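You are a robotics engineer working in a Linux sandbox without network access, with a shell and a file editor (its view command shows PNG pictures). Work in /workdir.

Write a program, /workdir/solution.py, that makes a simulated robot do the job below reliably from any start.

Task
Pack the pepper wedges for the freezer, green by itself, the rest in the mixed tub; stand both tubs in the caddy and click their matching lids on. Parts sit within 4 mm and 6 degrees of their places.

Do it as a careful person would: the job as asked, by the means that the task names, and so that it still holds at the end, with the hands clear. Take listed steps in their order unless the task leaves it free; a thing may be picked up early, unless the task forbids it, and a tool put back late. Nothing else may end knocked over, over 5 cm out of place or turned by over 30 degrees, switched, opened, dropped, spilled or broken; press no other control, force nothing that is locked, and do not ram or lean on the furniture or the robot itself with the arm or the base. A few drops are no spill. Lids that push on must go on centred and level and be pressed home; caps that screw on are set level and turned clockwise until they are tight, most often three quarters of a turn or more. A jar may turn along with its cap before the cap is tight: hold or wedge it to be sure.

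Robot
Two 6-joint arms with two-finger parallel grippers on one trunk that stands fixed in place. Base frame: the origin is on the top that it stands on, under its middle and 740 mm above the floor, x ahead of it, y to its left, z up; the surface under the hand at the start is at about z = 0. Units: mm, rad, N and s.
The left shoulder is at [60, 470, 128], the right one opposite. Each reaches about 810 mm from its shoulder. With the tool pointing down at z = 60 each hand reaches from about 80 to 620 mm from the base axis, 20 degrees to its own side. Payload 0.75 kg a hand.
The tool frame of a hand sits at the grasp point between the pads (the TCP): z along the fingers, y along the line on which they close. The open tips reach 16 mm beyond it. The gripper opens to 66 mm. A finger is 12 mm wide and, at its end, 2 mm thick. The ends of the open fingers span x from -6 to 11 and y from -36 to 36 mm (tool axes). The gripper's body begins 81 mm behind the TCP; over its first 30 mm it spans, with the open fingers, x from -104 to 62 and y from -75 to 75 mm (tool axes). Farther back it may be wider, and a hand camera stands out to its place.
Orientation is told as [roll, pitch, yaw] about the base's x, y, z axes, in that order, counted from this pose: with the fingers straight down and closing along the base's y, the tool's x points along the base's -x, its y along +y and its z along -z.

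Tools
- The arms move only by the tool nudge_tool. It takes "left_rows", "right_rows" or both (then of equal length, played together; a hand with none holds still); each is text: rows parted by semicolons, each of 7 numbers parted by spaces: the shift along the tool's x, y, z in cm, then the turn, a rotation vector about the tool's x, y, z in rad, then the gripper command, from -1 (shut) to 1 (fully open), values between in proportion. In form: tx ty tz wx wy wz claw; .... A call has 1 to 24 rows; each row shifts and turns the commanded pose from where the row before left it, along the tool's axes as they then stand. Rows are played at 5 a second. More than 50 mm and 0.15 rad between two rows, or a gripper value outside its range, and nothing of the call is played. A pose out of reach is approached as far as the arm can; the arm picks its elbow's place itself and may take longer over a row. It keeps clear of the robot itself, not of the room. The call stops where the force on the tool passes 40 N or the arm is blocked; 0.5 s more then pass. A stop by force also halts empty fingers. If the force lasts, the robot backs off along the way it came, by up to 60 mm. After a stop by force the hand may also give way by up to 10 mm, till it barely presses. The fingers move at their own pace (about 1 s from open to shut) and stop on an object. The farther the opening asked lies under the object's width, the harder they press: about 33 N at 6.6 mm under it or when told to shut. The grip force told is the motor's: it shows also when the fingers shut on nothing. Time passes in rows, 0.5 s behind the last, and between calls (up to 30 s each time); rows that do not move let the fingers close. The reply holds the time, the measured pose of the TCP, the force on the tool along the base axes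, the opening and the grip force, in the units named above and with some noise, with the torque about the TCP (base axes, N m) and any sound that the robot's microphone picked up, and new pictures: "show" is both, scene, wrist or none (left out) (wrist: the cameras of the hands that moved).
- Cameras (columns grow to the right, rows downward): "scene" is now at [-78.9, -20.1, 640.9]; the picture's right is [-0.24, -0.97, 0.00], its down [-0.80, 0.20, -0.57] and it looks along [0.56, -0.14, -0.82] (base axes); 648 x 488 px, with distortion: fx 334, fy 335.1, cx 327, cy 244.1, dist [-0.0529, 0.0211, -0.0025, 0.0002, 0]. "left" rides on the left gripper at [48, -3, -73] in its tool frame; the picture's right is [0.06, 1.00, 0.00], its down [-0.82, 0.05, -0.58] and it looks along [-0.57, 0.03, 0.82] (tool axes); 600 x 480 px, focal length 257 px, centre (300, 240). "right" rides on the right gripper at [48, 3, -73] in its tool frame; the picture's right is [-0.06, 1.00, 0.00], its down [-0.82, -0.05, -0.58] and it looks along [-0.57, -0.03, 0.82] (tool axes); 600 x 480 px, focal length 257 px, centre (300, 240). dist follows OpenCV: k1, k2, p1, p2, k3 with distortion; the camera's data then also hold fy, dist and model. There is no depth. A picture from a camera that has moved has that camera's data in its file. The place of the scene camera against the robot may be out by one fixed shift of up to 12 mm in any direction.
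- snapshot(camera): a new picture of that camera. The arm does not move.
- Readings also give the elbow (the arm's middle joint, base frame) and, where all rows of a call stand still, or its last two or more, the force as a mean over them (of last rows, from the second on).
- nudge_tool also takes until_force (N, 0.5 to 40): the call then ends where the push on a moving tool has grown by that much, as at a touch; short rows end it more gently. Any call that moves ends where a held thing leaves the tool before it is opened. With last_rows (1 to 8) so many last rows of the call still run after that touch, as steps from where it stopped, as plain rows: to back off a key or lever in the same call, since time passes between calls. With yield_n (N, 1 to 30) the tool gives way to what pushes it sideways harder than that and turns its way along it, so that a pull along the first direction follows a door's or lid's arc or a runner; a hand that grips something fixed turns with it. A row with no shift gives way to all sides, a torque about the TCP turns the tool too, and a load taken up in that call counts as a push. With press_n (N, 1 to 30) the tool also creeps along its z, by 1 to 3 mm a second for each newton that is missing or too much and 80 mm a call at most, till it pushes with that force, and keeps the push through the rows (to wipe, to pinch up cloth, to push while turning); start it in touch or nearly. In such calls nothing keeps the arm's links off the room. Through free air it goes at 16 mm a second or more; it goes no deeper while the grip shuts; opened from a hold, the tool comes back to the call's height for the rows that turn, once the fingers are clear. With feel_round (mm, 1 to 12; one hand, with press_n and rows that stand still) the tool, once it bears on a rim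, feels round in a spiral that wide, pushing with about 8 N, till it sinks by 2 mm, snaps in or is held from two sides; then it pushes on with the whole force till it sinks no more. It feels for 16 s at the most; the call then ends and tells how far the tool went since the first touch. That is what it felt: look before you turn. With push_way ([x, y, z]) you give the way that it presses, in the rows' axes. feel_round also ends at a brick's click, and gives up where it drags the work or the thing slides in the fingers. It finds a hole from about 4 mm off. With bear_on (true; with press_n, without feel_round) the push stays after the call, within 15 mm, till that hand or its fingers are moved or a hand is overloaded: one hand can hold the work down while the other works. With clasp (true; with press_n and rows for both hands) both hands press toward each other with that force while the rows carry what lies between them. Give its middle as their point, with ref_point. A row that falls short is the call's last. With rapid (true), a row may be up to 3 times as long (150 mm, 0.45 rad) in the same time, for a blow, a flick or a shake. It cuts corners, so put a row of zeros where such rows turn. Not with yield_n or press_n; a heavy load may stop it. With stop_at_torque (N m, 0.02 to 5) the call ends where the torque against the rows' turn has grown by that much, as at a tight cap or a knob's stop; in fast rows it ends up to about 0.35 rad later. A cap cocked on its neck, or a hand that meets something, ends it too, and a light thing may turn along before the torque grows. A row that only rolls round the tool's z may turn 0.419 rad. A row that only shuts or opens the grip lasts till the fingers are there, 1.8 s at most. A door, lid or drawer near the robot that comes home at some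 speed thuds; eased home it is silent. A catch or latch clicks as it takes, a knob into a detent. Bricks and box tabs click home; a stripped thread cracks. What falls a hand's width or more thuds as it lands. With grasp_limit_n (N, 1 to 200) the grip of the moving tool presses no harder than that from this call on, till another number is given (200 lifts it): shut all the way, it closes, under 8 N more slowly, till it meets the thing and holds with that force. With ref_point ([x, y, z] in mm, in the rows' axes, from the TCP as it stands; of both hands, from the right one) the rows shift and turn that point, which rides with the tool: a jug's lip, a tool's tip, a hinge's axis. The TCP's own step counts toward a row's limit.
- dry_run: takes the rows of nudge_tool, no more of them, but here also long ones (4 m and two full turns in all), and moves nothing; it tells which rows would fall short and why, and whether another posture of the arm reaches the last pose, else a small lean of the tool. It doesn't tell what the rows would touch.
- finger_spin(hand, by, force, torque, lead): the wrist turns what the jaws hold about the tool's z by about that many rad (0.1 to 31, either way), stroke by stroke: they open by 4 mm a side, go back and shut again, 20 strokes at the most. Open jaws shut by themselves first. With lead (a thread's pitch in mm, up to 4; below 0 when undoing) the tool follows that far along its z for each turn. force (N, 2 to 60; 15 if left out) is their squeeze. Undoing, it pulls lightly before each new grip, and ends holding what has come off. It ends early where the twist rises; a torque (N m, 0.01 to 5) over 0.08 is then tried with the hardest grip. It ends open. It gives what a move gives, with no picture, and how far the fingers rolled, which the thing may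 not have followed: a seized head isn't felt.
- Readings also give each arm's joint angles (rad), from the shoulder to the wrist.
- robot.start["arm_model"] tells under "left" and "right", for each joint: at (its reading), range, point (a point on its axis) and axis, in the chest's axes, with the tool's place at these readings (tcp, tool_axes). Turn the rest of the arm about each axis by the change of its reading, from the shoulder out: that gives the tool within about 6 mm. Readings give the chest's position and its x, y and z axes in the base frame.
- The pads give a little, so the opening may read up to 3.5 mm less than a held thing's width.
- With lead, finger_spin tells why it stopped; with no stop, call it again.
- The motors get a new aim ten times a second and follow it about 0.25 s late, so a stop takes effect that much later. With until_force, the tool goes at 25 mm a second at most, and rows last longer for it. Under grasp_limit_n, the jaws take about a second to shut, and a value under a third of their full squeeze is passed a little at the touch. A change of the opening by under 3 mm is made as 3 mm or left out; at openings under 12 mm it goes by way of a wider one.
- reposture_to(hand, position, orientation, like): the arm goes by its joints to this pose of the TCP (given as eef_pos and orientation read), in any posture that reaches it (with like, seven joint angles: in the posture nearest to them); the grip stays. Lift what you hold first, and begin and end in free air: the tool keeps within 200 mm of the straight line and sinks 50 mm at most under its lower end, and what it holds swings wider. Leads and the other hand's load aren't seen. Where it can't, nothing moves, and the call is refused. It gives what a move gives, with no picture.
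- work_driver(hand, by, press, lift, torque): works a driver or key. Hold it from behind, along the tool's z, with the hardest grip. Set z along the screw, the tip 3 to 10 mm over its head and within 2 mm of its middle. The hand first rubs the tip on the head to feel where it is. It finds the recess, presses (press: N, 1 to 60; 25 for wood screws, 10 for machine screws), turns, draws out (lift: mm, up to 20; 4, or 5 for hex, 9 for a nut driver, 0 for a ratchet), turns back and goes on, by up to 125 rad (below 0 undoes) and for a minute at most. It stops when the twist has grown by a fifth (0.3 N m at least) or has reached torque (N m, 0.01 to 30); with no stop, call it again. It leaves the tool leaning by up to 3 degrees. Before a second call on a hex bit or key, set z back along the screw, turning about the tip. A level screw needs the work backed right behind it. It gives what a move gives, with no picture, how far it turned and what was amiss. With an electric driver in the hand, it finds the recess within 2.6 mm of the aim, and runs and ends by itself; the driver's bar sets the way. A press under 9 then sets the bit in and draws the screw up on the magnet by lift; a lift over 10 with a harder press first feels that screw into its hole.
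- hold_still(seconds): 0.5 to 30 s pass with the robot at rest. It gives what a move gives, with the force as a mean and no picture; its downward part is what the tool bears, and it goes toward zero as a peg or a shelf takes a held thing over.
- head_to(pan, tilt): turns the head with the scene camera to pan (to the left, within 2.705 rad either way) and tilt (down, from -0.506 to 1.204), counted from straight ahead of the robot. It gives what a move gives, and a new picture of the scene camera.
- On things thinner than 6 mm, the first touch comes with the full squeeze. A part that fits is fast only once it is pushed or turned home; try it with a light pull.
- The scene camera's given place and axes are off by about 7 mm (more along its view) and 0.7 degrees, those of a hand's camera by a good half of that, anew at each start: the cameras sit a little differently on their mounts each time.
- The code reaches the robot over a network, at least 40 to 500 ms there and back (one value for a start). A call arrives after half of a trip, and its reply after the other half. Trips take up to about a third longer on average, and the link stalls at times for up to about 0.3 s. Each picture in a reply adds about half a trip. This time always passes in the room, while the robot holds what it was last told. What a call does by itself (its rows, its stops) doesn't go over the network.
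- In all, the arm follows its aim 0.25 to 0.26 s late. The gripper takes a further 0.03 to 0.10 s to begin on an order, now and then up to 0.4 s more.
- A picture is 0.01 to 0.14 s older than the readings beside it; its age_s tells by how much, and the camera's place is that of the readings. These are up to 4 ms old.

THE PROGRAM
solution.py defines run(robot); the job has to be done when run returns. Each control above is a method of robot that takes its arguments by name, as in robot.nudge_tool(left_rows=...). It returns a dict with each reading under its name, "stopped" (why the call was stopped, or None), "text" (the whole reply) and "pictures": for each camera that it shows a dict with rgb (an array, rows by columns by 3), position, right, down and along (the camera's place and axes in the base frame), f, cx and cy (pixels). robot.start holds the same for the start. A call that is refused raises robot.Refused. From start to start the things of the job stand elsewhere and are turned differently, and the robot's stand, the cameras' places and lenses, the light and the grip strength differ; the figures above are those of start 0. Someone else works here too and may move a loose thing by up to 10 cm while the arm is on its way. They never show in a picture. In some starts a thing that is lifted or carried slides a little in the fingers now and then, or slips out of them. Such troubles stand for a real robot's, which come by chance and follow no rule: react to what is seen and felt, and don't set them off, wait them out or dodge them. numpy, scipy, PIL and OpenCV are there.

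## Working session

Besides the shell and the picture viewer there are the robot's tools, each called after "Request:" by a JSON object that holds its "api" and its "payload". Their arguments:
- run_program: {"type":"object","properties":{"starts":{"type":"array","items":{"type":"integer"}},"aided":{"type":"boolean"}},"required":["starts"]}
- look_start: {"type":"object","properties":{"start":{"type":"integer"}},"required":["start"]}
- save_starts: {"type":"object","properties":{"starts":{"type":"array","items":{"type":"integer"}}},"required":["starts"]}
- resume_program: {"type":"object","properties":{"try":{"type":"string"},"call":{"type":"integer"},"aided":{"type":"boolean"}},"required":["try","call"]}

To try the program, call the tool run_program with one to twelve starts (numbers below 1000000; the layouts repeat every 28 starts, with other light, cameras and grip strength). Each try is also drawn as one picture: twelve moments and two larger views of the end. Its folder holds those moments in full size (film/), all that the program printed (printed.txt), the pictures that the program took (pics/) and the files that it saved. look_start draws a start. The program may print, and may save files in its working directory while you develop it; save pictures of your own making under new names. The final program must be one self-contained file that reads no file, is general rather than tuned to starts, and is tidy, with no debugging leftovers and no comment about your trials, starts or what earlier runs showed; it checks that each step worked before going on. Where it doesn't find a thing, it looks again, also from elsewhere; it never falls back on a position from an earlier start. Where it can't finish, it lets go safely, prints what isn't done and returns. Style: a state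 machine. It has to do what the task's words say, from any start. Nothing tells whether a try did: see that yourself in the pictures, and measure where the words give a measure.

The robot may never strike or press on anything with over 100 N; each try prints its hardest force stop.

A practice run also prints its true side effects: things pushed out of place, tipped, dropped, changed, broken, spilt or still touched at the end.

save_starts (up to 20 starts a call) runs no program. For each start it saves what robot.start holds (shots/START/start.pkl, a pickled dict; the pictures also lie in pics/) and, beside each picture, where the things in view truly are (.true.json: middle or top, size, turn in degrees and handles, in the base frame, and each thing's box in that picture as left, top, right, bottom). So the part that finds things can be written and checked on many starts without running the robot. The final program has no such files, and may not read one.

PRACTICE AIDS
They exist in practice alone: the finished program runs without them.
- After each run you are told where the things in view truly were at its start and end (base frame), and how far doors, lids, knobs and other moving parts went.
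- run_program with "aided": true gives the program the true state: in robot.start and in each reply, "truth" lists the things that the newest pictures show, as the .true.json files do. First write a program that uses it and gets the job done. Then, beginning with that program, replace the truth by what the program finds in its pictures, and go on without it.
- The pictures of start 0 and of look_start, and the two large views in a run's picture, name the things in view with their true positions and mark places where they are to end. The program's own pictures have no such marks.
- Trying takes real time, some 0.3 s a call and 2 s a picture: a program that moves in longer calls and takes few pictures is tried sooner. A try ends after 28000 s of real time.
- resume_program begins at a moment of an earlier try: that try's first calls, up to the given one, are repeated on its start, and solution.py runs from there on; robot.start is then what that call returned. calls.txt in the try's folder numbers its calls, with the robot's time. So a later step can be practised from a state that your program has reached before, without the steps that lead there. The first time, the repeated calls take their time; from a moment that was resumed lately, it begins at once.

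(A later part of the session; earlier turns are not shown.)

```bash
cd /workdir; cat src/70_job.py
```

```text
# ----------------------------------------------------------------------------- the job

WEDGES_EACH = 3         # by the leaflet
HEAD_PANS, HEAD_TILT = (-0.2, -0.65, 0.3), 0.95
SOFT_GRIP, FIRM_GRIP = 6, 200
MOST_STEPS, MOST_SEARCHES, MOST_TRIES = 160, 3, 7


def camera_error(view, places, pixels):
    """The shift and turn of a camera under which known places fall on their pixels."""
    given = view.camera

    def error(change):
        return Pose(12 * change[:3], turn(0.014 * change[3:]))

    def misses(change):
        view.camera = given * error(change)
        return np.r_[(view.project(places) - pixels).ravel() / 2, change / 1.5]

    change = least_squares(misses, np.zeros(6), loss="soft_l1").x
    view.camera = given
    return error(change)


class Load:
    """What a hand holds: the thing, its pose in the hand's axes, and the width at which it was gripped."""

    def __init__(self, thing, held, width):
        self.thing, self.held, self.width = thing, held, width
        self.is_wedge = isinstance(thing, Wedge)

    @property
    def points(self):
        return self.held.of(WEDGE_SKIN if self.is_wedge else self.thing.hull)


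class Job:
    """The state machine. Each state is a method that does one step, checks it and gives the next state."""

    def __init__(self, robot):
        self.link = Link(robot)
        self.left, self.right = Arm(self.link, "left"), Arm(self.link, "right")
        self.table = Table([self.left.shoulder, self.right.shoulder])
        self.arm, self.load, self.wedge, self.colour = self.right, None, None, GREEN
        self.packed = {colour: 0 for colour in COLOURS}
        self.tries = []         # where the taking of a wedge has been tried in vain, and along which line
        self.handovers = []     # where the left hand has laid wedges down for the right one
        self.scene_error, self.landmarks = None, {}
        self.lid_hand, self.lid_pitch = None, 0.0
        self.surveyed, self.searches = False, 0

    def run(self):
        """Steps through the states. When the steps run out it withdraws, if it can with an empty hand."""
        state = self.survey
        for steps_left in range(MOST_STEPS, 0, -1):
            if steps_left <= (2 if self.load else 8):
                state = self.withdraw
            try:
                state = state()
            except (Setback, self.link.robot.Refused) as trouble:
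                print(f"Setback: {trouble}")
                state = self.recover
            if not state:
                break
        self.report()

    # ------------------------------------------------------------------------- moving and looking

    @property
    def points(self):
        """Points round the working hand and its load."""
        opening = max(self.arm.opening, (self.arm.claw + 1) * FULL_OPENING / 2)
        return np.vstack([hand_points(opening)] + ([self.load.points] if self.load else []))

    @property
    def carried(self):
        return [self.load.thing] if self.load else []

    def travel(self, goal):
        hazards = self.table.hazards(self.load.thing) if self.load and self.load.is_wedge else ()
        self.arm.follow(self.table.route(self.arm, goal, self.points, self.carried, hazards), 30 if self.load else 45)

    def park(self):
        home = Pose([280, np.sign(self.arm.shoulder[1]) * 490, 260], hand_axes(0))
        if self.arm.miss(home) > 30:
            self.travel(home)

    def use(self, arm):
        """Makes an arm the working one, the other being out of its way."""
        self.arm = self.left if arm is self.right else self.right
        self.park()
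        self.arm = arm

    def look(self):
        view = self.arm.look()
        self.table.hide_leaflets(view)
        if self.load and self.load.is_wedge:
            view.hide(view.tool.of(self.load.points), 14)
        return view

    def look_from_above(self, place, height, aside=0.0):
        self.travel(viewpoint(self.arm, self.table, place, height, self.points, self.carried, aside))
        return self.look()

    def sight(self, view, thing):
        """Notes a thing's pose from a hand's picture. Tells whether it shows, and close enough to be exact."""
        fit = thing.find(view)
        if not fit:
            return False
        if apart(fit.pose.p, view.tool.p) > 85:
            thing.note(view, fit)
            return False
        if thing.askew:
            floor = float(self.table.floor(fit.pose.p))
            thing.move_to(fit.pose)
            if fit.pose.lean < 0.07 and abs(fit.pose.p[2] - floor) < 6:
                thing.put(standing(fit.pose.of(thing.middle * UP), floor, fit.pose.yaw))
        else:
            thing.move_to((fit.pose if thing.z else self.arm.level(view, fit)).upright(thing.middle))
        return True

    def inspect(self, thing, height):
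        """Goes above a thing, following it if it has been moved, and gives the picture that shows it."""
        higher = 0
        for _ in range(4):
            place = thing.pose.p
            view = self.look_from_above(place, height + higher + 45 * thing.askew, higher / 30)
            if self.sight(view, thing):
                return view
            higher = 0 if apart(place, thing.pose.p) > 10 else higher + 40
        raise self.miss_of(thing)

    def miss_of(self, thing):
        if thing.base:
            thing.lose(thing.pose)
        return Setback(f"the {thing.name} is not where it was")

    def approach(self, update, plan, standoff):
        """Takes the open hand to the grasp that plan() gives, once it still holds after
        update(view) has had a picture from just before it. Gives that grasp."""
        for looks in range(5):
            grasp = plan()
            if looks and self.arm.miss(grasp * Pose([0, 0, -standoff])) < 12:
                self.arm.follow([grasp * Pose([0, 0, -standoff / 2])], 20)
                self.arm.settle(grasp * Pose([0, 0, -standoff / 2]), 2.8)
                self.arm.land(grasp)
                return grasp
            self.travel(grasp * Pose([0, 0, -standoff]))
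            update(self.look())
        raise Setback("the grasp keeps shifting")

    def take(self, thing, grasp, least, most):
        """Lifts a thing clear, if the fingers have shut on it at a likely width."""
        self.surveyed = False
        if not least < self.arm.opening < most:
            raise Setback(f"the fingers have shut at {self.arm.opening:.0f} mm")
        hand = Pose(vec(grasp.p[:2], self.arm.pose.p[2]), grasp.R)
        self.load = Load(thing, hand.inv() * thing.pose, self.arm.opening)
        self.arm.rise(30, 12)
        self.check_load()

    def check_load(self):
        if self.arm.opening < self.load.width / 3:
            raise Setback("the load has slipped out")

    def refit_load(self, view):
        """Measures how the load lies in the fingers. It can slide and turn only in the plane of the pads."""
        load, view = self.load, copy.copy(view)
        view.camera = self.arm.mount
        guesses = [load.held.shifted(slid * UP) for slid in (-4, 0, 5, 10)]
        fit = best_fit(view, load.thing.shape, guesses, 0.2, (4, 1.5, 6, 0.03, 0.1, 0.01))
        if fit:
            load.held = fit.pose

    def let_go(self, spare, rise):
        """Opens a little, lest the fingertips drag what they touch, and wider as the hand draws back."""
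        opening = self.arm.opening
        self.arm.grip(opening + 8)
        self.load = None
        self.arm.spread(opening + spare)
        self.arm.follow([self.arm.pose * Pose([0, 0, -rise])], 15)

    # ------------------------------------------------------------------------- states: finding things

    def survey(self):
        """Finds everything with the head's camera, both hands out of the way."""
        table = self.table
        self.use(self.right)
        self.park()
        missing, wedges = [thing for thing in table.things if not thing.base], None
        for pan in HEAD_PANS:
            picture = self.link.call("head_to", pan=pan, tilt=HEAD_TILT)["pictures"]["scene"]
            if self.landmarks and not self.scene_error:
                self.scene_error = self.register(View(picture))
            view = View(picture)
            view.camera = view.camera * (self.scene_error or Pose([0, 0, 0]))
            found = find_leaflets(view)
            table.leaflets = found + [old for old in table.leaflets if all(apart(old.p, new.p) > 300 for new in found)]
            table.hide_leaflets(view)
            for thing in list(missing):
                fit = thing.find(view)
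                if fit:
                    thing.note(view, fit)
                    missing.remove(thing)
            for lid in table.lids.values():
                if lid.base and table.caddy not in missing and not lid.fills_place(view):
                    lid.lose(lid.pose)
            if wedges is None:
                wedges = [wedge for wedge in table.loose_wedges(view) if table.lies_on_top(view, wedge)]
            if table.leaflets and not missing:
                break
        table.wedges, self.surveyed = wedges, True
        for thing in missing:
            thing.askew = thing in table.vessels and bool(thing.pose)
        if any(not thing.pose for thing in table.things[1:]):
            return self.search if self.searches < MOST_SEARCHES else self.withdraw
        return self.choose if self.scene_error else self.measure

    def register(self, view):
        """How the head's camera is out, going by the places that the hands have measured."""
        self.table.hide_leaflets(view)
        fits = [(place, thing.find(view)) for thing, place in self.landmarks.items()]
        pairs = [(place, view.project(fit.pose.p)) for place, fit in fits if fit and apart(place, fit.pose.p) < 45]
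        return camera_error(view, *map(np.array, zip(*pairs))) if pairs else Pose([0, 0, 0])

    def measure(self):
        """Looks at the large things from close by, which also shows how the arms' readings are out."""
        for thing in (self.table.board, self.table.caddy, *self.table.tubs.values()):
            if thing.pose and thing not in self.landmarks:
                self.use(self.left if thing is self.table.board else self.right)
                self.inspect(thing, 135)
                self.landmarks[thing] = thing.pose.p
        return self.survey

    def search(self):
        """Looks for what is missing from all over the table, with the hands' cameras."""
        table, self.searches = self.table, self.searches + 1
        for arm, places in ((self.left, ((200, 280), (380, 200), (200, 60))),
                            (self.right, ((200, -80), (380, -100), (250, -300), (460, -450)))):
            self.use(arm)
            arm.spread(FULL_OPENING)
            for place in places:
                view = self.look_from_above(vec(place, 0), 160 + 30 * self.searches, 0.8 * (self.searches - 1))
                for thing in table.things:
                    fit = not thing.pose and thing.find(view)
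                    if fit:
                        thing.note(view, fit)
                table.wedges += [wedge for wedge in table.loose_wedges(view) if wedge.whole and apart(wedge.p, view.tool.p) < 220
                                 and table.lies_on_top(view, wedge) and all(apart(wedge.p, other.p) > 35 for other in table.wedges)]
        return self.choose if self.scene_error else self.survey

    def failed_at(self, place):
        return [line for there, line in self.tries if apart(there, place) < 25]

    def needs_relay(self, place):
        """Whether a wedge at a place is one for the left hand to bring nearer to the right one."""
        return (lean_needed(self.right, place) > max(0.07, lean_needed(self.left, place) + 0.03)
                and all(apart(place, spot) > 25 for spot in self.handovers))

    def choose(self):
        """Picks the next step: the wedges first, then the tubs, then the lids."""
        table = self.table
        wedges = [wedge for wedge in table.wedges if not table.lids[wedge.colour].base and len(self.failed_at(wedge.p)) < MOST_TRIES]
        if wedges:
            far = [wedge for wedge in wedges if self.needs_relay(wedge.p)]
            direct = [wedge for wedge in wedges if wedge not in far]
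            relay = far and (not direct or self.arm is self.left and self.relay_spot(3.5) is not None)
            self.wedge = max(far if relay else direct,
                             key=lambda wedge: table.room(wedge.p * [1, 1, 0], [wedge]) - 40 * len(self.failed_at(wedge.p)))
            self.use(self.left if relay else self.right)
            return self.pick_wedge
        if not self.surveyed:
            return self.survey
        if min(self.packed.values()) < WEDGES_EACH and self.searches < 2 and not table.caddy.riders:
            return self.search
        self.use(self.right)
        for self.colour in COLOURS:
            if not table.tubs[self.colour].base:
                return self.pick_tub
        for self.colour in COLOURS:
            if not table.lids[self.colour].base:
                return self.sight_lid
        return self.withdraw

    # ------------------------------------------------------------------------- states: wedges

    def pick_wedge(self):
        arm, table = self.arm, self.table
        failed, line = self.failed_at(self.wedge.p), np.zeros(3)
        self.tries.append((self.wedge.p, line))

        def plan():
            grasp, opening = wedge_grasp(arm, table, self.wedge, failed)
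            line[:] = grasp.R[:, 1]
            arm.spread(opening)
            return grasp

        arm.spread(46)
        self.recognise(self.look_from_above(self.wedge.p, 105, 0.8 * len(failed)))
        grasp = self.approach(self.recognise, plan, 42)
        table.wedges.remove(self.wedge)
        width = np.ptp(self.wedge.pose.of(WEDGE_SKIN) @ arm.pose.R[:, 1])
        for _ in range(2):
            if arm.grip(0, SOFT_GRIP) < width + 4:
                break
            arm.rise(2)     # the tips may drag on the floor
        self.take(self.wedge, grasp, 3.5, 39)
        self.tries.pop()
        return self.drop_wedge if arm is self.right else self.relay_wedge

    def recognise(self, view):
        """Finds the wanted wedge, those round it and the slab that it lies on or near in a hand's picture."""
        table, wanted = self.table, self.wedge
        slab = table.caddy if table.caddy.holds(wanted.p, 25) else table.board
        fit = slab.find(view)
        if fit and fit.shown > 0.3 and fit.errors[:3].max() < 2:
            slab.move_to(standing(self.arm.level(view, fit).p, 0, fit.pose.yaw))
        seen = [wedge for wedge in table.loose_wedges(view) if wedge.whole and apart(wedge.p, wanted.p) < 130]
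        table.wedges.remove(wanted)
        for wedge in seen:
            wedge.fit(table.floor(wedge.p + 9 * circle(8)[0]).mean())
        seen = [wedge for wedge in seen if wedge.misfit < 2.5]
        table.wedges = [old for old in table.wedges if all(apart(old.p, new.p) > 22 for new in seen)] + seen
        self.wedge = min(seen, key=lambda wedge: apart(wedge.p, wanted.p) + 10 * (wedge.colour != wanted.colour), default=None)
        if not self.wedge or apart(self.wedge.p, wanted.p) > 35:
            raise Setback("a wedge is not where it was")

    def relay_spot(self, most_cost):
        """A free place that both arms reach, on the board if there is one, or None if each is too awkward."""
        spots = self.table.free_spots(34, self.carried)
        costs = sum(np.maximum(apart(spots, arm.shoulder) - 540, 0) / scale for arm, scale in ((self.right, 10), (self.left, 15)))
        costs = costs + np.maximum(205 - spots[:, 0], 0) / 12 + (spots[:, 2] == 0) + apart(spots, vec(250, 0)) / 100
        return spots[np.argmin(costs)] if len(spots) and costs.min() < most_cost else None

    def lay_wedge(self, pose):
        """Lays the wedge on the floor under a pose of the hand."""
        goal = over_floor(self.table, pose, np.vstack([self.load.points, tip_points(self.load.width) + 3 * UP]), 1.5)
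        self.travel(goal.shifted(25 * UP))
        self.arm.land(goal)
        self.check_load()
        self.load.thing.p = goal.of(self.load.held.p)
        self.table.wedges.append(self.load.thing)
        self.let_go(14, 35)

    def relay_wedge(self):
        """Lays the wedge down where the right hand can take it, turned to suit that hand."""
        spot = self.relay_spot(12)
        if spot is None:
            raise Setback("there is no free place to hand a wedge over")
        self.handovers.append(spot)
        poses = [self.arm.within_reach(Pose(spot + 20 * UP, hand_axes(self.right.outward(spot) + yaw))) for yaw in (0, np.pi)]
        self.lay_wedge(min(poses, key=self.arm.strain))
        return self.choose

    def drop_wedge(self):
        arm, colour = self.arm, self.load.thing.colour
        tub = self.table.tubs[colour]
        before = tub.contents(self.inspect(tub, 125))
        goal = release_in_tub(arm, self.table, tub, before, self.load.width + 8)
        arm.settle(goal * Pose([0, 0, -38]), 3.5)
        arm.follow([goal], 14)
        self.check_load()
        self.let_go(8, 125 - goal.p[2])
        view = self.look()
        self.sight(view, tub)
        if len(tub.contents(view)) < len(before) + 8:
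            raise Setback(f"the wedge does not show in the {tub.name}")
        self.packed[colour] += 1
        return self.choose

    # ------------------------------------------------------------------------- states: tubs

    def in_well(self, tub):
        return not tub.askew and apart(self.table.caddy.wells, tub.pose.p).min() < 9 and abs(tub.pose.p[2] - WELL_FLOOR) < 7

    def pick_tub(self):
        arm, table, tub = self.arm, self.table, self.table.tubs[self.colour]

        def update(view):
            if not self.sight(view, tub):
                raise self.miss_of(tub)

        def plan():
            return easiest(arm, [(cost + 2.0 * (apart(inside, hand.of([PAD, 0, TIP])) < 18).any(), hand)
                                 for cost, hand in turned_options(arm, table, tub, tub.pose, hold)])

        arm.spread(40)
        self.inspect(table.caddy, 135)
        inside = tub.contents(self.inspect(tub, 125))
        if self.in_well(tub):
            tub.put(standing(tub.pose.p, WELL_FLOOR), table.caddy)
            return self.choose
        ends = tub.pose, standing(table.caddy.well(self.colour), WELL_FLOOR)
        holds = [(8 * pitch ** 2, tub_hold(flip, pitch)) for flip in (-1, 1) for pitch in PITCHES]
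        hold = cheapest([(cost + sum(cheapest(turned_options(arm, table, tub, end, hold))[0] for end in ends), hold)
                         for cost, hold in holds])[1]
        arm.spread(28)
        grasp = self.approach(update, plan, 45)
        arm.grip(0, FIRM_GRIP)
        self.take(tub, grasp, 0.7, 6)
        return self.set_tub

    def carry_to(self, place):
        """The pose of the hand in which its load stands at a place."""
        load = self.load
        return easiest(self.arm, turned_options(self.arm, self.table, load.thing,
                                                standing(place, place[2], (self.arm.pose * load.held).yaw), load.held.inv()))

    def set_tub(self):
        arm, caddy, tub = self.arm, self.table.caddy, self.load.thing
        for looks in range(5):
            goal = self.carry_to(caddy.well(tub.colour))
            if looks and arm.miss(goal.shifted(34 * UP)) < 10:
                break
            self.travel(goal.shifted(34 * UP))
            view = self.look()
            self.refit_load(view)
            fit = caddy.refit(view, 0.2, (8, 8, 2, 0.012, 0.012, 0.05))
            if not fit:
                raise self.miss_of(caddy)
            caddy.move_to(fit.pose.upright(RING_HEIGHT / 2))
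        arm.settle(goal.shifted(25 * UP), 1.8, 12)
        arm.follow([goal.shifted(4 * UP)], 8)
        arm.press(3, 1.4)
        self.check_load()
        if arm.pose.p[2] - goal.p[2] > 8:
            raise Setback(f"the {tub.name} does not sink into its well")
        tub.put(standing(caddy.well(tub.colour), WELL_FLOOR), caddy)
        self.let_go(18, 40)
        arm.spread(40)
        self.inspect(tub, 125)
        if not self.in_well(tub):
            raise self.miss_of(tub)
        return self.choose

    # ------------------------------------------------------------------------- states: lids

    def sight_lid(self):
        """Finds the lid's handle, and a pitch of the hand that suits both taking it and pressing it on.
        A lid that lies askew or in an awkward place is moved first."""
        arm, table, lid = self.arm, self.table, self.table.lids[self.colour]
        arm.spread(40)
        was_askew = lid.askew
        lid.align(self.inspect(lid, 95))
        if was_askew and not lid.askew:
            return self.choose
        taking = [(8 * pitch ** 2 + cheapest(lid_grasps(arm, table, lid, pitch))[0], pitch) for pitch in PITCHES]
        cost, self.lid_pitch = cheapest([(cost + cheapest(lid_seats(arm, table, table.tubs[self.colour], pitch))[0], pitch)
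                                         for cost, pitch in taking])
        if lid.askew or not lid.moved and (cost > cheapest(taking)[0] + 9 or cheapest(taking)[0] > 9):
            self.lid_pitch, self.lid_hand, lid.moved = cheapest(taking)[1], None, True
            return self.pick_lid
        return self.sight_tub

    def sight_tub(self):
        """Measures the tub from the pose in which the hand will come back with the lid."""
        arm, tub = self.arm, self.table.tubs[self.colour]
        arm.spread(50)
        for looks in range(5):
            hover = easiest(arm, lid_seats(arm, self.table, tub, self.lid_pitch)).shifted(28 * UP)
            if looks and arm.miss(hover) < 10:
                self.lid_hand = arm.pose
                return self.pick_lid
            self.travel(hover)
            if not self.sight(self.look(), tub):
                self.inspect(tub, 150)
        raise self.miss_of(tub)

    def pick_lid(self):
        arm, lid = self.arm, self.table.lids[self.colour]
        planned_at = lid.pose.p

        def update(view):
            if not self.sight(view, lid) or apart(lid.pose.p, planned_at) > 30:
                raise self.miss_of(lid)
            lid.align(view)

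        def plan():
            return arm.within_reach(easiest(arm, lid_grasps(arm, self.table, lid, self.lid_pitch)), 0)

        arm.spread(34)
        grasp = self.approach(update, plan, 44)
        arm.grip(0, FIRM_GRIP)
        self.take(lid, grasp, 8, 16)
        return self.press_lid if self.lid_hand else self.put_down

    def press_lid(self):
        """Lowers the lid onto the tub and presses it home. If it rides on the rim, it is tried a little to each side."""
        arm, lid = self.arm, self.load.thing
        tub = self.table.tubs[lid.colour]
        self.travel(self.lid_hand)
        for shift in [0 * UP, *(2.5 * circle(6)[0][[0, 3, 1, 4, 2, 5]])]:
            self.refit_load(self.look())
            seat = standing(tub.pose.p + shift, tub.pose.p[2] + LID_SEAT, (self.lid_hand * self.load.held).yaw)
            goal, self.link.clicked = seat * self.load.held.inv(), False
            arm.lower(goal.shifted(9 * UP))
            arm.follow([goal.shifted(2 * UP)], 5)
            self.check_load()
            for force, seconds, lowest, highest in ((5, 1, -4, 8), (15, 2, -4, 4), (28, 2, -4, 3)):
                if not self.link.clicked and lowest < arm.pose.p[2] - goal.p[2] < highest:
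                    arm.press(force, seconds)
            sunk = goal.p[2] - arm.pose.p[2]
            arm.relax()
            if self.link.clicked:
                lid.put(seat, tub)
                self.let_go(14, 40)
                return self.check_lid
            arm.follow([goal.shifted(25 * UP)], 12)
            if sunk > 4:
                raise Setback(f"the {tub.name} is not under its lid")
        raise Setback(f"the {lid.name} does not click on")

    def check_lid(self):
        lid = self.table.lids[self.colour]
        self.arm.spread(40)
        self.arm.follow([self.lid_hand.shifted(30 * UP)])
        fit = best_fit(self.look(), lid.shape, [lid.pose], lid.least, ANY_TILT)
        if not fit or abs(fit.pose.p[2] - lid.pose.p[2]) > 7 or fit.pose.lean > 0.1:
            raise self.miss_of(lid)
        return self.choose

    # ------------------------------------------------------------------------- states: trouble, and the end

    def recover(self):
        """Puts down what the hand still holds and gets it clear."""
        arm, load, self.surveyed = self.arm, self.load, False
        if load and arm.grip(0) > load.width / 3:
            return self.put_down
        if load and not load.is_wedge:
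            load.thing.lose(arm.pose * load.held)
        self.load = None
        if arm.pose.p[2] < 95:
            self.let_go(10, 95 - arm.pose.p[2])
        return self.survey

    def put_down(self):
        arm, table, load = self.arm, self.table, self.load
        spots = table.free_spots(34 if load.is_wedge else 70, self.carried)
        if not len(spots):
            raise Setback("there is no free place to put a thing down")
        reach = apart(spots, arm.shoulder)
        awkward = np.abs(reach - np.clip(reach, 230, 500)) + np.maximum(200 - spots[:, 0], 0) + 5 * spots[:, 2]
        spot = spots[np.argmin(apart(spots, arm.pose.p) + 3 * awkward)]
        if load.is_wedge:
            self.lay_wedge(viewpoint(arm, table, spot, 20, self.points, self.carried))
        else:
            self.travel(self.carry_to(spot).shifted(35 * UP))
            self.refit_load(self.look())
            goal = self.carry_to(spot)
            arm.follow([goal.shifted(20 * UP), goal.shifted(4 * UP)], 10)
            arm.press(3, 1.4)
            load.thing.put(standing(spot, spot[2], (goal * load.held).yaw))
            self.let_go(14, 45)
        return self.survey

    def withdraw(self):
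        """Lowers what is still held till it touches, lets go, and takes both hands away."""
        if self.load:
            self.arm.press(3, 5)
            self.let_go(14, 45)
        self.use(self.right)
        self.park()

    def report(self):
        table = self.table
        undone = [f"{len(table.wedges)} wedges lie loose"] * bool(table.wedges)
        undone += [f"only {count} wedges were seen into the {colour} tub" for colour, count in self.packed.items() if count < WEDGES_EACH]
        undone += [f"the {tub.name} is not in the caddy" for tub in table.tubs.values() if not tub.base]
        undone += [f"the {lid.name} is not on" for lid in table.lids.values() if not lid.base]
        print("Not done: " + "; ".join(undone) if undone else "Done: both tubs are packed, in the caddy and shut.")


def run(robot):
    Job(robot).run()
```

```bash
cd /workdir; cat src/30_things.py src/40_wedges.py
```

```text
# ----------------------------------------------------------------------------- searching pictures

GREEN, MIXED = COLOURS = "green", "mixed"
TABLE = np.array([[10.0, -660.0], [700.0, 440.0]])      # the part of the top that is searched


def vividness(channels):
    """How far a colour is from those of wood and of white things."""
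    return np.hypot(np.maximum(channels[..., WARM] - 0.85, 0), channels[..., TINT])


def greenness(channels):
    return -channels[..., TINT] - 0.7 * channels[..., WARM]


def widened(mask):
    return cv2.dilate(mask.astype(np.uint8), np.ones((3, 3))) > 0


class Plan:
    """A picture laid out on a level plane, to be searched with patterns."""

    def __init__(self, view, z, bounds=TABLE, step=3.0):
        self.step = step
        x, y = np.meshgrid(*[np.arange(low, high, step) for low, high in np.transpose(bounds)], indexing="ij")
        self.points = np.dstack([x, y, np.full_like(x, z)])
        pixels = view.project(self.points)
        self.channels = view.sample(view.channels, pixels)
        ahead = (self.points - view.camera.p) @ view.camera.R[:, 2] > 20
        self.known = view.shows(pixels) & ahead & (view.sample(view.rgb, pixels).max(-1) > 24)

    def best_places(self, feature, pattern, radius, yaws=(0,), count=3):
        """The poses at which a pattern, given as weights over x and y, answers most to a feature."""
        offsets = np.arange(-(radius // self.step), radius // self.step + 1) * self.step
        x, y = np.meshgrid(offsets, offsets, indexing="ij")
        feature = np.where(self.known, feature, 0).astype(np.float32)
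        answers = []
        for yaw in yaws:
            weights = pattern(x * np.cos(yaw) + y * np.sin(yaw), y * np.cos(yaw) - x * np.sin(yaw)).astype(np.float32)
            answers.append(cv2.filter2D(feature, -1, weights / np.abs(weights).sum(), borderType=cv2.BORDER_CONSTANT))
        score, which, places = np.max(answers, 0), np.argmax(answers, 0), []
        for _ in range(count):
            cell = np.unravel_index(score.argmax(), score.shape)
            if score[cell] > 0:
                places.append(standing(self.points[cell], 0, yaws[which[cell]]))
            score[apart(self.points, self.points[cell]) < 0.6 * radius] = 0
        return places

    @property
    def whiteness(self):
        warmth = self.channels[..., WARM]
        return np.where((warmth > -0.15) & (vividness(self.channels) < 0.5), np.clip((0.45 - warmth) / 0.2, -1, 1), -0.5)


def best_fit(view, shape, guesses, least, slack):
    """The best of the fits that begin at the guesses, if it is good enough."""
    reaches = (5, 4, 3, 2, 2) if view.tool is None else (14, 10, 8, 6, 4, 3, 2, 2)
    fits = [(fit_outline(view, shape, guess, slack, reaches), guess) for guess in guesses]
    fits = [fit for fit, guess in fits if fit.merit > least and norm(fit.pose.R[:, 2] - guess.R[:, 2]) < 0.15 + 2 * slack[4]]
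    return max(fits, key=lambda fit: fit.merit, default=None)


# ----------------------------------------------------------------------------- board, caddy, tubs, lids, leaflets

WELL_OFFSET, WELL_FLOOR, RING_INSIDE, RING_OUTSIDE, RING_HEIGHT = 57.0, 4.0, 47.3, 50.7, 22.0
TUB_FOOT, TUB_RIM, TUB_HEIGHT, BAND_HEIGHT = 42.5, 49.0, 54.0, 42.5
LID_RADIUS, LID_SKIRT, LID_HEIGHT, HANDLE_LENGTH, HANDLE_WIDTH = 53.0, 10.0, 26.0, 44.0, 13.0
LID_SEAT = 48.0         # from a tub's bottom to that of its lid, clicked on
LEAFLET_WIDTH, LEAFLET_HEIGHT, LEAFLET_SLOPE = 420.0, 265.0, 0.51
FARTHEST_SHIFT = 220.0  # how far from its last place a thing is looked for
ANY_TILT = 20, 20, 20, 0.3, 0.3, 0.1


class Thing:
    """A thing that is found by its outline. Each kind has shape(eye) for its marks, guesses(view, z) for
    where it might be, and the least merit of a true fit. Its drums (x, radius, top, hollow) enclose what
    stands up from it, and middle is the height at which its outline pins it down best."""
    name, least, drums, middle = "", 0.5, (), 0.0

    def __init__(self):
        self.pose, self.z = None, 0.0       # where it was last seen, and the height at which it stands
        self.base, self.riders = None, []   # what it has been put in or on, and what has been put on it
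        self.askew = False                  # whether it may lie at any height and tilt, as after a fall

    def exposed(self, view):
        return view

    def refit(self, view, least, slack):
        """Its fit within some millimetres of where it was last seen."""
        guesses = [self.pose] + [self.pose.shifted(shift) for shift in 6 * circle(6)[0]]
        return best_fit(self.exposed(view), self.shape, guesses, least, slack)

    def find(self, view):
        """Its fit wherever it may have got to."""
        view, heights = self.exposed(view), (0, RING_HEIGHT, TUB_HEIGHT) if self.askew else [self.z]
        guesses = [guess.shifted(z * UP) for z in heights for guess in self.guesses(view, z)]
        if self.pose:
            guesses = [self.pose] + [guess for guess in guesses if apart(guess.p, self.pose.p) < FARTHEST_SHIFT]
        return best_fit(view, self.shape, guesses, self.least, ANY_TILT if self.askew else view.slack)

    def note(self, view, fit):
        """Takes its place from a fit, trusting its known height more than the fit's."""
        place = view.onto(view.project(fit.pose.of(self.middle * UP)), self.z + self.middle)
        self.move_to(fit.pose if self.askew else standing(place, self.z, fit.pose.yaw))

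    def move_to(self, pose):
        """Its riders go along. Each kind looks the same after half a turn, so the nearer way round is taken."""
        if self.pose:
            pose = pose.spun(np.pi * (pose.R[:, 0] @ self.pose.R[:, 0] < 0))
            for rider in self.riders:
                rider.move_to(standing((pose * self.pose.inv()).of(rider.pose.p), rider.pose.p[2], rider.pose.yaw))
        self.pose = pose

    def put(self, pose, base=None):
        """Notes that it now stands at a pose, on its base if it has got there."""
        if self.base:
            self.base.riders.remove(self)
        if base:
            base.riders.append(self)
        self.pose, self.z, self.base, self.askew = pose, pose.p[2], base, False

    def lose(self, pose):
        """Notes that it is only known to be somewhere near a pose."""
        self.put(standing(pose.p))
        self.askew = True

    @property
    def hull(self):
        """Points round it, in its own axes."""
        return np.vstack([circle(16)[0] * radius + [x, 0, z] for x, radius, top, _ in self.drums for z in (0, top)])


class Slab(Thing):
    """A white plate with rounded corners."""
    size, corner, height = (0.0, 0.0), 0.0, 0.0

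    def __init__(self):
        super().__init__()
        points, normals = [], []
        bends = np.array([heading(angle) for angle in np.linspace(0, np.pi / 2, int(self.corner / 3))[1:-1]])
        for quarter in range(4):
            (a, b), spin = np.roll(self.size, quarter) / 2 - self.corner, about_z(quarter * np.pi / 2).T
            side = [[a + self.corner, y, 0] for y in np.linspace(-b, b, int(b / 2.2))]
            points += [side @ spin, (vec(a, b, 0) + self.corner * bends) @ spin]
            normals += [np.tile(spin[0], (len(side), 1)), bends @ spin]
        self.points, self.normals = np.vstack(points), np.vstack(normals)

    def shape(self, eye):
        averted = ((eye - self.points) * self.normals).sum(1) < 0
        return marks(self.points + self.height * averted[:, None] * UP, np.cross(UP, self.normals), self.normals, WARM, 0.2)

    def guesses(self, view, z):
        def pattern(x, y):
            out = np.maximum(np.abs(x) - self.size[0] / 2, np.abs(y) - self.size[1] / 2)
            return np.where(out < 0, np.where(out > -15, 1, 0.15), -1.0 * (out < 15))

        plan = Plan(view, z + 6, step=5)
        return plan.best_places(plan.whiteness, pattern, 160, np.arange(0, np.pi, 0.1), 4)

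    def exposed(self, view):
        """The view less what lies on the slab."""
        view = copy.copy(view)
        view.clear = np.where(widened(vividness(view.channels) > 0.45), 0, view.clear)
        for rider in self.riders:
            view.hide(rider.pose.of(rider.hull))
        return view

    def holds(self, points, margin=0.0):
        return (np.abs(self.pose.inv().of(points)[..., :2]) < np.divide(self.size, 2) + margin).all(-1)


class Board(Slab):
    name, size, corner, height = "board", (240.0, 160.0), 12.0, 10.0


class Caddy(Slab):
    name, size, corner, height, least = "caddy", (226.0, 112.0), 29.0, WELL_FLOOR, 0.3
    drums = [(x, RING_OUTSIDE + 1, RING_HEIGHT, RING_INSIDE) for x in (-WELL_OFFSET, WELL_OFFSET)]

    def shape(self, eye):
        plate, (radial, tangent) = super().shape(eye), circle(48)
        past_rings = eye + (plate[:, :3] - eye) * (1 - RING_HEIGHT / eye[2])
        rows = [plate[apart(np.abs(past_rings), [WELL_OFFSET, 0]) > RING_OUTSIDE + 3]]
        for side in (-1, 1):
            top = vec(side * WELL_OFFSET, 0, RING_HEIGHT)
            far = (unit(eye - top - RING_INSIDE * radial) * radial).sum(1) < -0.3
            rows += [marks(top + RING_OUTSIDE * radial, tangent, radial, LIGHT, -0.12),
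                     marks(top + RING_INSIDE * radial, tangent, radial, LIGHT, 0.12),
                     marks(top + RING_INSIDE * radial + (WELL_FLOOR - RING_HEIGHT) * UP, tangent, radial, LIGHT, -0.1)[far]]
        return np.vstack(rows)

    @property
    def wells(self):
        return self.pose.of([[x, 0, WELL_FLOOR] for x in (-WELL_OFFSET, WELL_OFFSET)])

    def well(self, colour):
        """The floor of the well for a tub: the one that is still free, or else the left one for the green tub."""
        if self.riders:
            return max(self.wells, key=lambda well: apart(well, self.riders[0].pose.p))
        return (max if colour == GREEN else min)(self.wells, key=lambda well: well[1] + 0.2 * well[0])


def tub_radius(z):
    return TUB_FOOT + (TUB_RIM - TUB_FOOT) * z / TUB_HEIGHT


class Tub(Thing):
    """A clear tub. Off the bare wood it shows only by its coloured band."""
    least, drums, middle = 0.33, [(0, TUB_RIM + 1, TUB_HEIGHT, 0)], BAND_HEIGHT

    def __init__(self, colour):
        super().__init__()
        self.name, self.colour, self.tint = f"{colour} tub", colour, -1 if colour == GREEN else 1

    def shape(self, eye):
        radial, tangent = circle(72)
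        rise = radial * (TUB_RIM - TUB_FOOT) / TUB_HEIGHT + UP
        middle = radial * tub_radius(BAND_HEIGHT) + BAND_HEIGHT * UP
        facing = (unit(eye - middle) * unit(np.cross(tangent, rise))).sum(1)
        if norm(eye - BAND_HEIGHT * UP) < 110:      # from so near, the band has two edges
            return np.vstack([marks(middle + side * rise, tangent, side * rise, TINT, -0.08 * self.tint)[np.abs(facing) > 0.1]
                              for side in (-3.5, 3.5)])
        band = marks(middle, tangent, 3.5 * rise, TINT, 0.08 * self.tint, True)
        return band if self.z or self.askew else np.vstack([
            band[np.abs(facing) > 0.06],
            marks(radial * TUB_RIM + TUB_HEIGHT * UP, tangent, radial, WARM, 0.06)[facing < -0.1],
            marks(radial * TUB_FOOT, tangent, radial, WARM, 0.06)[facing > 0.1],
            marks(radial * 40 + 2 * UP, tangent, radial, WARM, 0.06)[facing < -0.15]])

    def guesses(self, view, z):
        def pattern(x, y):
            off = (np.hypot(x, y) - tub_radius(BAND_HEIGHT)) / 4
            return (1 - off ** 2) * np.exp(-off ** 2 / 2)

        plan = Plan(view, z + BAND_HEIGHT)
        plan.known &= ~widened(vividness(plan.channels) > 0.7)
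        tint = plan.channels[..., TINT] - np.median(plan.channels[..., TINT][plan.known])
        return plan.best_places(np.clip(tint * self.tint, -0.15, 0.15), pattern, 63, count=4)

    def contents(self, view):
        """The places, on a 3 mm grid, where its floor is covered with pepper."""
        plan = Plan(view, self.pose.p[2] + 10, self.pose.p[:2] + [[-40], [40]])
        return plan.points[plan.known & (vividness(plan.channels) > 0.6) & (apart(plan.points, self.pose.p) < TUB_FOOT - 2)]


class Lid(Thing):
    drums, middle = [(0, LID_RADIUS + 1, LID_SKIRT, 0), (0, HANDLE_LENGTH / 2, LID_HEIGHT, 0)], LID_SKIRT / 2

    def __init__(self, colour):
        super().__init__()
        self.name, self.colour = f"{colour} tub's lid", colour
        self.moved = False      # whether it has been put down in a better place

    def shape(self, eye):
        radial, tangent = circle(72)
        averted = ((eye - radial * LID_RADIUS) * radial).sum(1) < 0
        channel, contrast = (TINT, 0.3) if self.colour == GREEN else (WARM, -0.3)
        return marks(radial * LID_RADIUS + LID_SKIRT * averted[:, None] * UP, tangent, radial, channel, contrast)

    def coloured(self, channels):
        return (vividness(channels) > 0.4) & ((greenness(channels) > 0.1) == (self.colour == GREEN))

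    def guesses(self, view, z):
        def pattern(x, y):
            return np.where(np.hypot(x, y) < LID_RADIUS, 1, -1.0 * (np.hypot(x, y) < LID_RADIUS + 15))

        plan = Plan(view, z + LID_SKIRT * 0.7)
        return plan.best_places(self.coloured(plan.channels), pattern, 70, count=2)

    def fills_place(self, view):
        """Whether its colour shows all over where its top should be."""
        pixels = view.project(self.pose.of(38 * circle(24)[0] + LID_SKIRT * UP))
        return (self.coloured(view.sample(view.channels, pixels)) | ~view.shows(pixels)).mean() > 0.7

    def align(self, view):
        """Turns its pose till x runs along the handle, going by the shading along the handle's edges."""
        along = np.linspace(-0.42, 0.42, 12)[:, None] * [HANDLE_LENGTH, 0, 0]
        poses, scores = [self.pose.spun(yaw) for yaw in np.radians(np.arange(0, 180, 3))], []
        for pose in poses:
            near = np.sign(pose.inv().of(view.camera.p)[1])
            rows = np.vstack([marks(along + [0, side * HANDLE_WIDTH / 2, z], [1, 0, 0], [0, side, 0], LIGHT, 0.1)
                              for side, z in ((-1, LID_HEIGHT), (1, LID_HEIGHT), (near, LID_SKIRT))])
            match = np.tanh(responses(view, pose, rows, 3)[3] / 2).reshape(3, len(along), -1)
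            scores.append(np.abs(match.mean(1)).max(1).sum())
        self.pose = poses[np.argmax(np.convolve(np.tile(scores, 3), [1, 2, 3, 2, 1], "same")[len(poses):-len(poses)])]


LEAFLET_RISE = vec(LEAFLET_SLOPE, 0, 1)
LEAFLET_FACE = np.array([LEAFLET_RISE * z * LEAFLET_HEIGHT + [0, y * LEAFLET_WIDTH, 0]
                         for z in np.linspace(0.04, 1, 10) for y in np.linspace(-0.5, 0.5, 15)])


def leaflet_shape(eye):
    """A leaflet's origin is the middle of its foot, and it leans back along its x."""
    across = np.linspace(-0.48, 0.48, 40)[:, None] * [0, LEAFLET_WIDTH, 0]
    rows = [marks(across, [0, 1, 0], [-1, 0, 0], WARM, 0.15),
            marks(across[::2] + LEAFLET_HEIGHT * LEAFLET_RISE, [0, 1, 0], LEAFLET_RISE, LIGHT, -0.15)]
    for side in (-1, 1):
        edge = np.linspace(100, 255, 14)[:, None] * LEAFLET_RISE + [0, side * LEAFLET_WIDTH / 2, 0]
        rows.append(marks(edge, LEAFLET_RISE, [0, side, 0], LIGHT, -0.15))
    return np.vstack(rows)


def find_leaflets(view):
    def pattern(x, y):
        beside = np.abs(y) - LEAFLET_WIDTH / 2
        return np.where((x > 0) & (beside < 0), 1.0 * (x < 25), -1.0 * ((np.abs(x) < 25) & (beside < 25)))

    plan, found = Plan(view, 0, [[330, -700], [720, 900]], 5), []
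    for guess in plan.best_places(plan.whiteness, pattern, 240, np.arange(-0.6, 0.61, 0.05), 5):
        fit = best_fit(view, leaflet_shape, [guess * Pose([0, y, 0]) for y in range(-60, 61, 20)], 0.45, view.slack)
        if fit and all(apart(fit.pose.p, other.p) > 300 for other in found):
            found.append(fit.pose)
    return found


# ----------------------------------------------------------------------------- wedges

def wedge_skin():
    """Points on a wedge's skin. Its x runs from foot to foot, its y along it, and its z to its crown."""
    arc, sections = np.linspace(-1.45, 1.45, 11), [-12.3, 0, 8, 12.3]
    return np.vstack([np.c_[np.interp(y, sections, [15.4, 16.5, 15.6, 11.6]) * np.sin(arc), np.full_like(arc, y),
                            np.interp(y, sections, [13.0, 14.3, 14.5, 14.0]) * np.cos(arc) - 7.5]
                      for y in (-12.3, -6, 0, 4, 8, 12.3)])


def wedge_postures():
    """Ways to lie, each with a cost for how unusual it is: on its feet, on end, on its back, or leaning."""
    ways = [(0, 0, 0.0), (90, 0, 0.05), (-90, 0, 0.05), (180, 0, 0.3)]
    ways += [(tip, 0, 0.2) for tip in (-75, -60, -45, -30, -15, 15, 30, 45, 60, 75)]
    ways += [(0, roll, 0.15) for roll in (-20, -10, 10, 20)]
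    ways += [(tip, roll, 0.3) for tip in (-50, -20, 20, 50) for roll in (-20, 20)]
    yaws = [about_z(yaw) for yaw in np.radians(np.arange(0, 360, 5))]
    axes = [yaw @ Rotation.from_euler("xy", [tip, roll], degrees=True).as_matrix() for tip, roll, _ in ways for yaw in yaws]
    return np.array(axes), np.repeat([cost for _, _, cost in ways], len(yaws))


WEDGE_SKIN = wedge_skin()
POSTURE_AXES, POSTURE_COSTS = wedge_postures()


class Wedge:
    """A patch of pepper in a picture: its pixels, its colour and about where it lies."""

    def __init__(self, view, pixels, z):
        self.pixels, self.p = pixels, view.onto(pixels.mean(0), z)
        channels = view.channels[pixels[:, 1], pixels[:, 0]]
        self.colour = GREEN if np.percentile(greenness(channels), 80) > -0.08 else MIXED
        self.vividness = np.percentile(vividness(channels), 80)
        self.sight = Pose(view.camera.p, swing(UP, self.p - view.camera.p))
        self.distance = norm(self.p - view.camera.p)
        rays = view.rays(cv2.convexHull(pixels)[:, 0]) @ self.sight.R
        self.outline = (self.distance * rays[:, :2] / rays[:, 2:]).astype(np.float32)
        self.across = 2 * cv2.minEnclosingCircle(self.outline)[1]
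        self.area = cv2.contourArea(self.outline)
        self.whole = view.shows(pixels[:, None] + [[-2, -2], [-2, 2], [2, -2], [2, 2]]).mean() > 0.995
        self.pose, self.misfit = None, np.inf

    def fit(self, floor):
        """Finds the pose, resting at the floor's height, whose outline is most like the patch's."""
        directions = circle(32)[0][:, :2]
        seen = (self.outline @ directions.T).max(0) + self.distance / 150 * (0.35 if self.colour == GREEN else -0.45)
        corners = WEDGE_SKIN @ POSTURE_AXES.transpose(0, 2, 1) @ self.sight.R
        drawn = ((corners[..., :2] / (1 + corners[..., 2:] / self.distance)) @ directions.T).max(1)
        shifts = (seen - drawn) @ directions / (len(directions) / 2)
        rest = seen - drawn - shifts @ directions.T
        growth = np.clip((rest * drawn).sum(1) / (drawn * drawn).sum(1), -0.15, 0.15)
        misfit = np.sqrt(np.mean((rest - growth[:, None] * drawn) ** 2, 1))
        best = np.argmin(misfit + POSTURE_COSTS + 20 * growth ** 2)
        axes, ray = POSTURE_AXES[best], self.sight.R @ vec(shifts[best], self.distance)
        height = floor - (WEDGE_SKIN @ axes[2]).min() + 1
        self.p = self.sight.p + ray * (height - self.sight.p[2]) / ray[2]
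        self.pose, self.misfit = Pose(self.p, axes), misfit[best]


def find_wedges(view, z=12.0):
    """The patches of a wedge's size and colour. Patches of several wedges that touch are split."""
    vivid = (vividness(view.channels) > 0.33 + 5 / (view.rgb.max(-1) + 1)) & (view.clear > 0)
    vivid = cv2.morphologyEx(cv2.medianBlur(vivid.astype(np.uint8), 3), cv2.MORPH_CLOSE, np.ones((3, 3)))
    _, labels, boxes, _ = cv2.connectedComponentsWithStats(vivid)
    found = []
    for label in np.flatnonzero(boxes[1:, cv2.CC_STAT_AREA] >= 12) + 1:
        pixels = np.argwhere(labels == label)[:, ::-1].astype(np.int32)
        parts = [Wedge(view, pixels, z)]
        if parts[0].across > 92:
            continue
        channels = view.channels[pixels[:, 1], pixels[:, 0]]
        green, strong = greenness(channels) > -0.08, vividness(channels) > 0.9
        if parts[0].across > 53 and parts[0].area > 700 or min((green & strong).mean(), (~green & strong).mean()) > 0.12:
            features = np.c_[pixels, green * np.ptp(pixels, axis=0).max() / 2].astype(np.float32)
            groups = 2 if parts[0].area < 2000 else 3
            which = cv2.kmeans(features, groups, None, (cv2.TERM_CRITERIA_MAX_ITER, 20, 0), 3, cv2.KMEANS_PP_CENTERS)[1][:, 0]
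            parts = [Wedge(view, pixels[which == k], z) for k in range(groups)]
        found += [part for part in parts if part.area > 100 and part.vividness > 0.6
                  and (TABLE[0] < part.p[:2]).all() and (part.p[:2] < TABLE[1]).all()]
    return found
```

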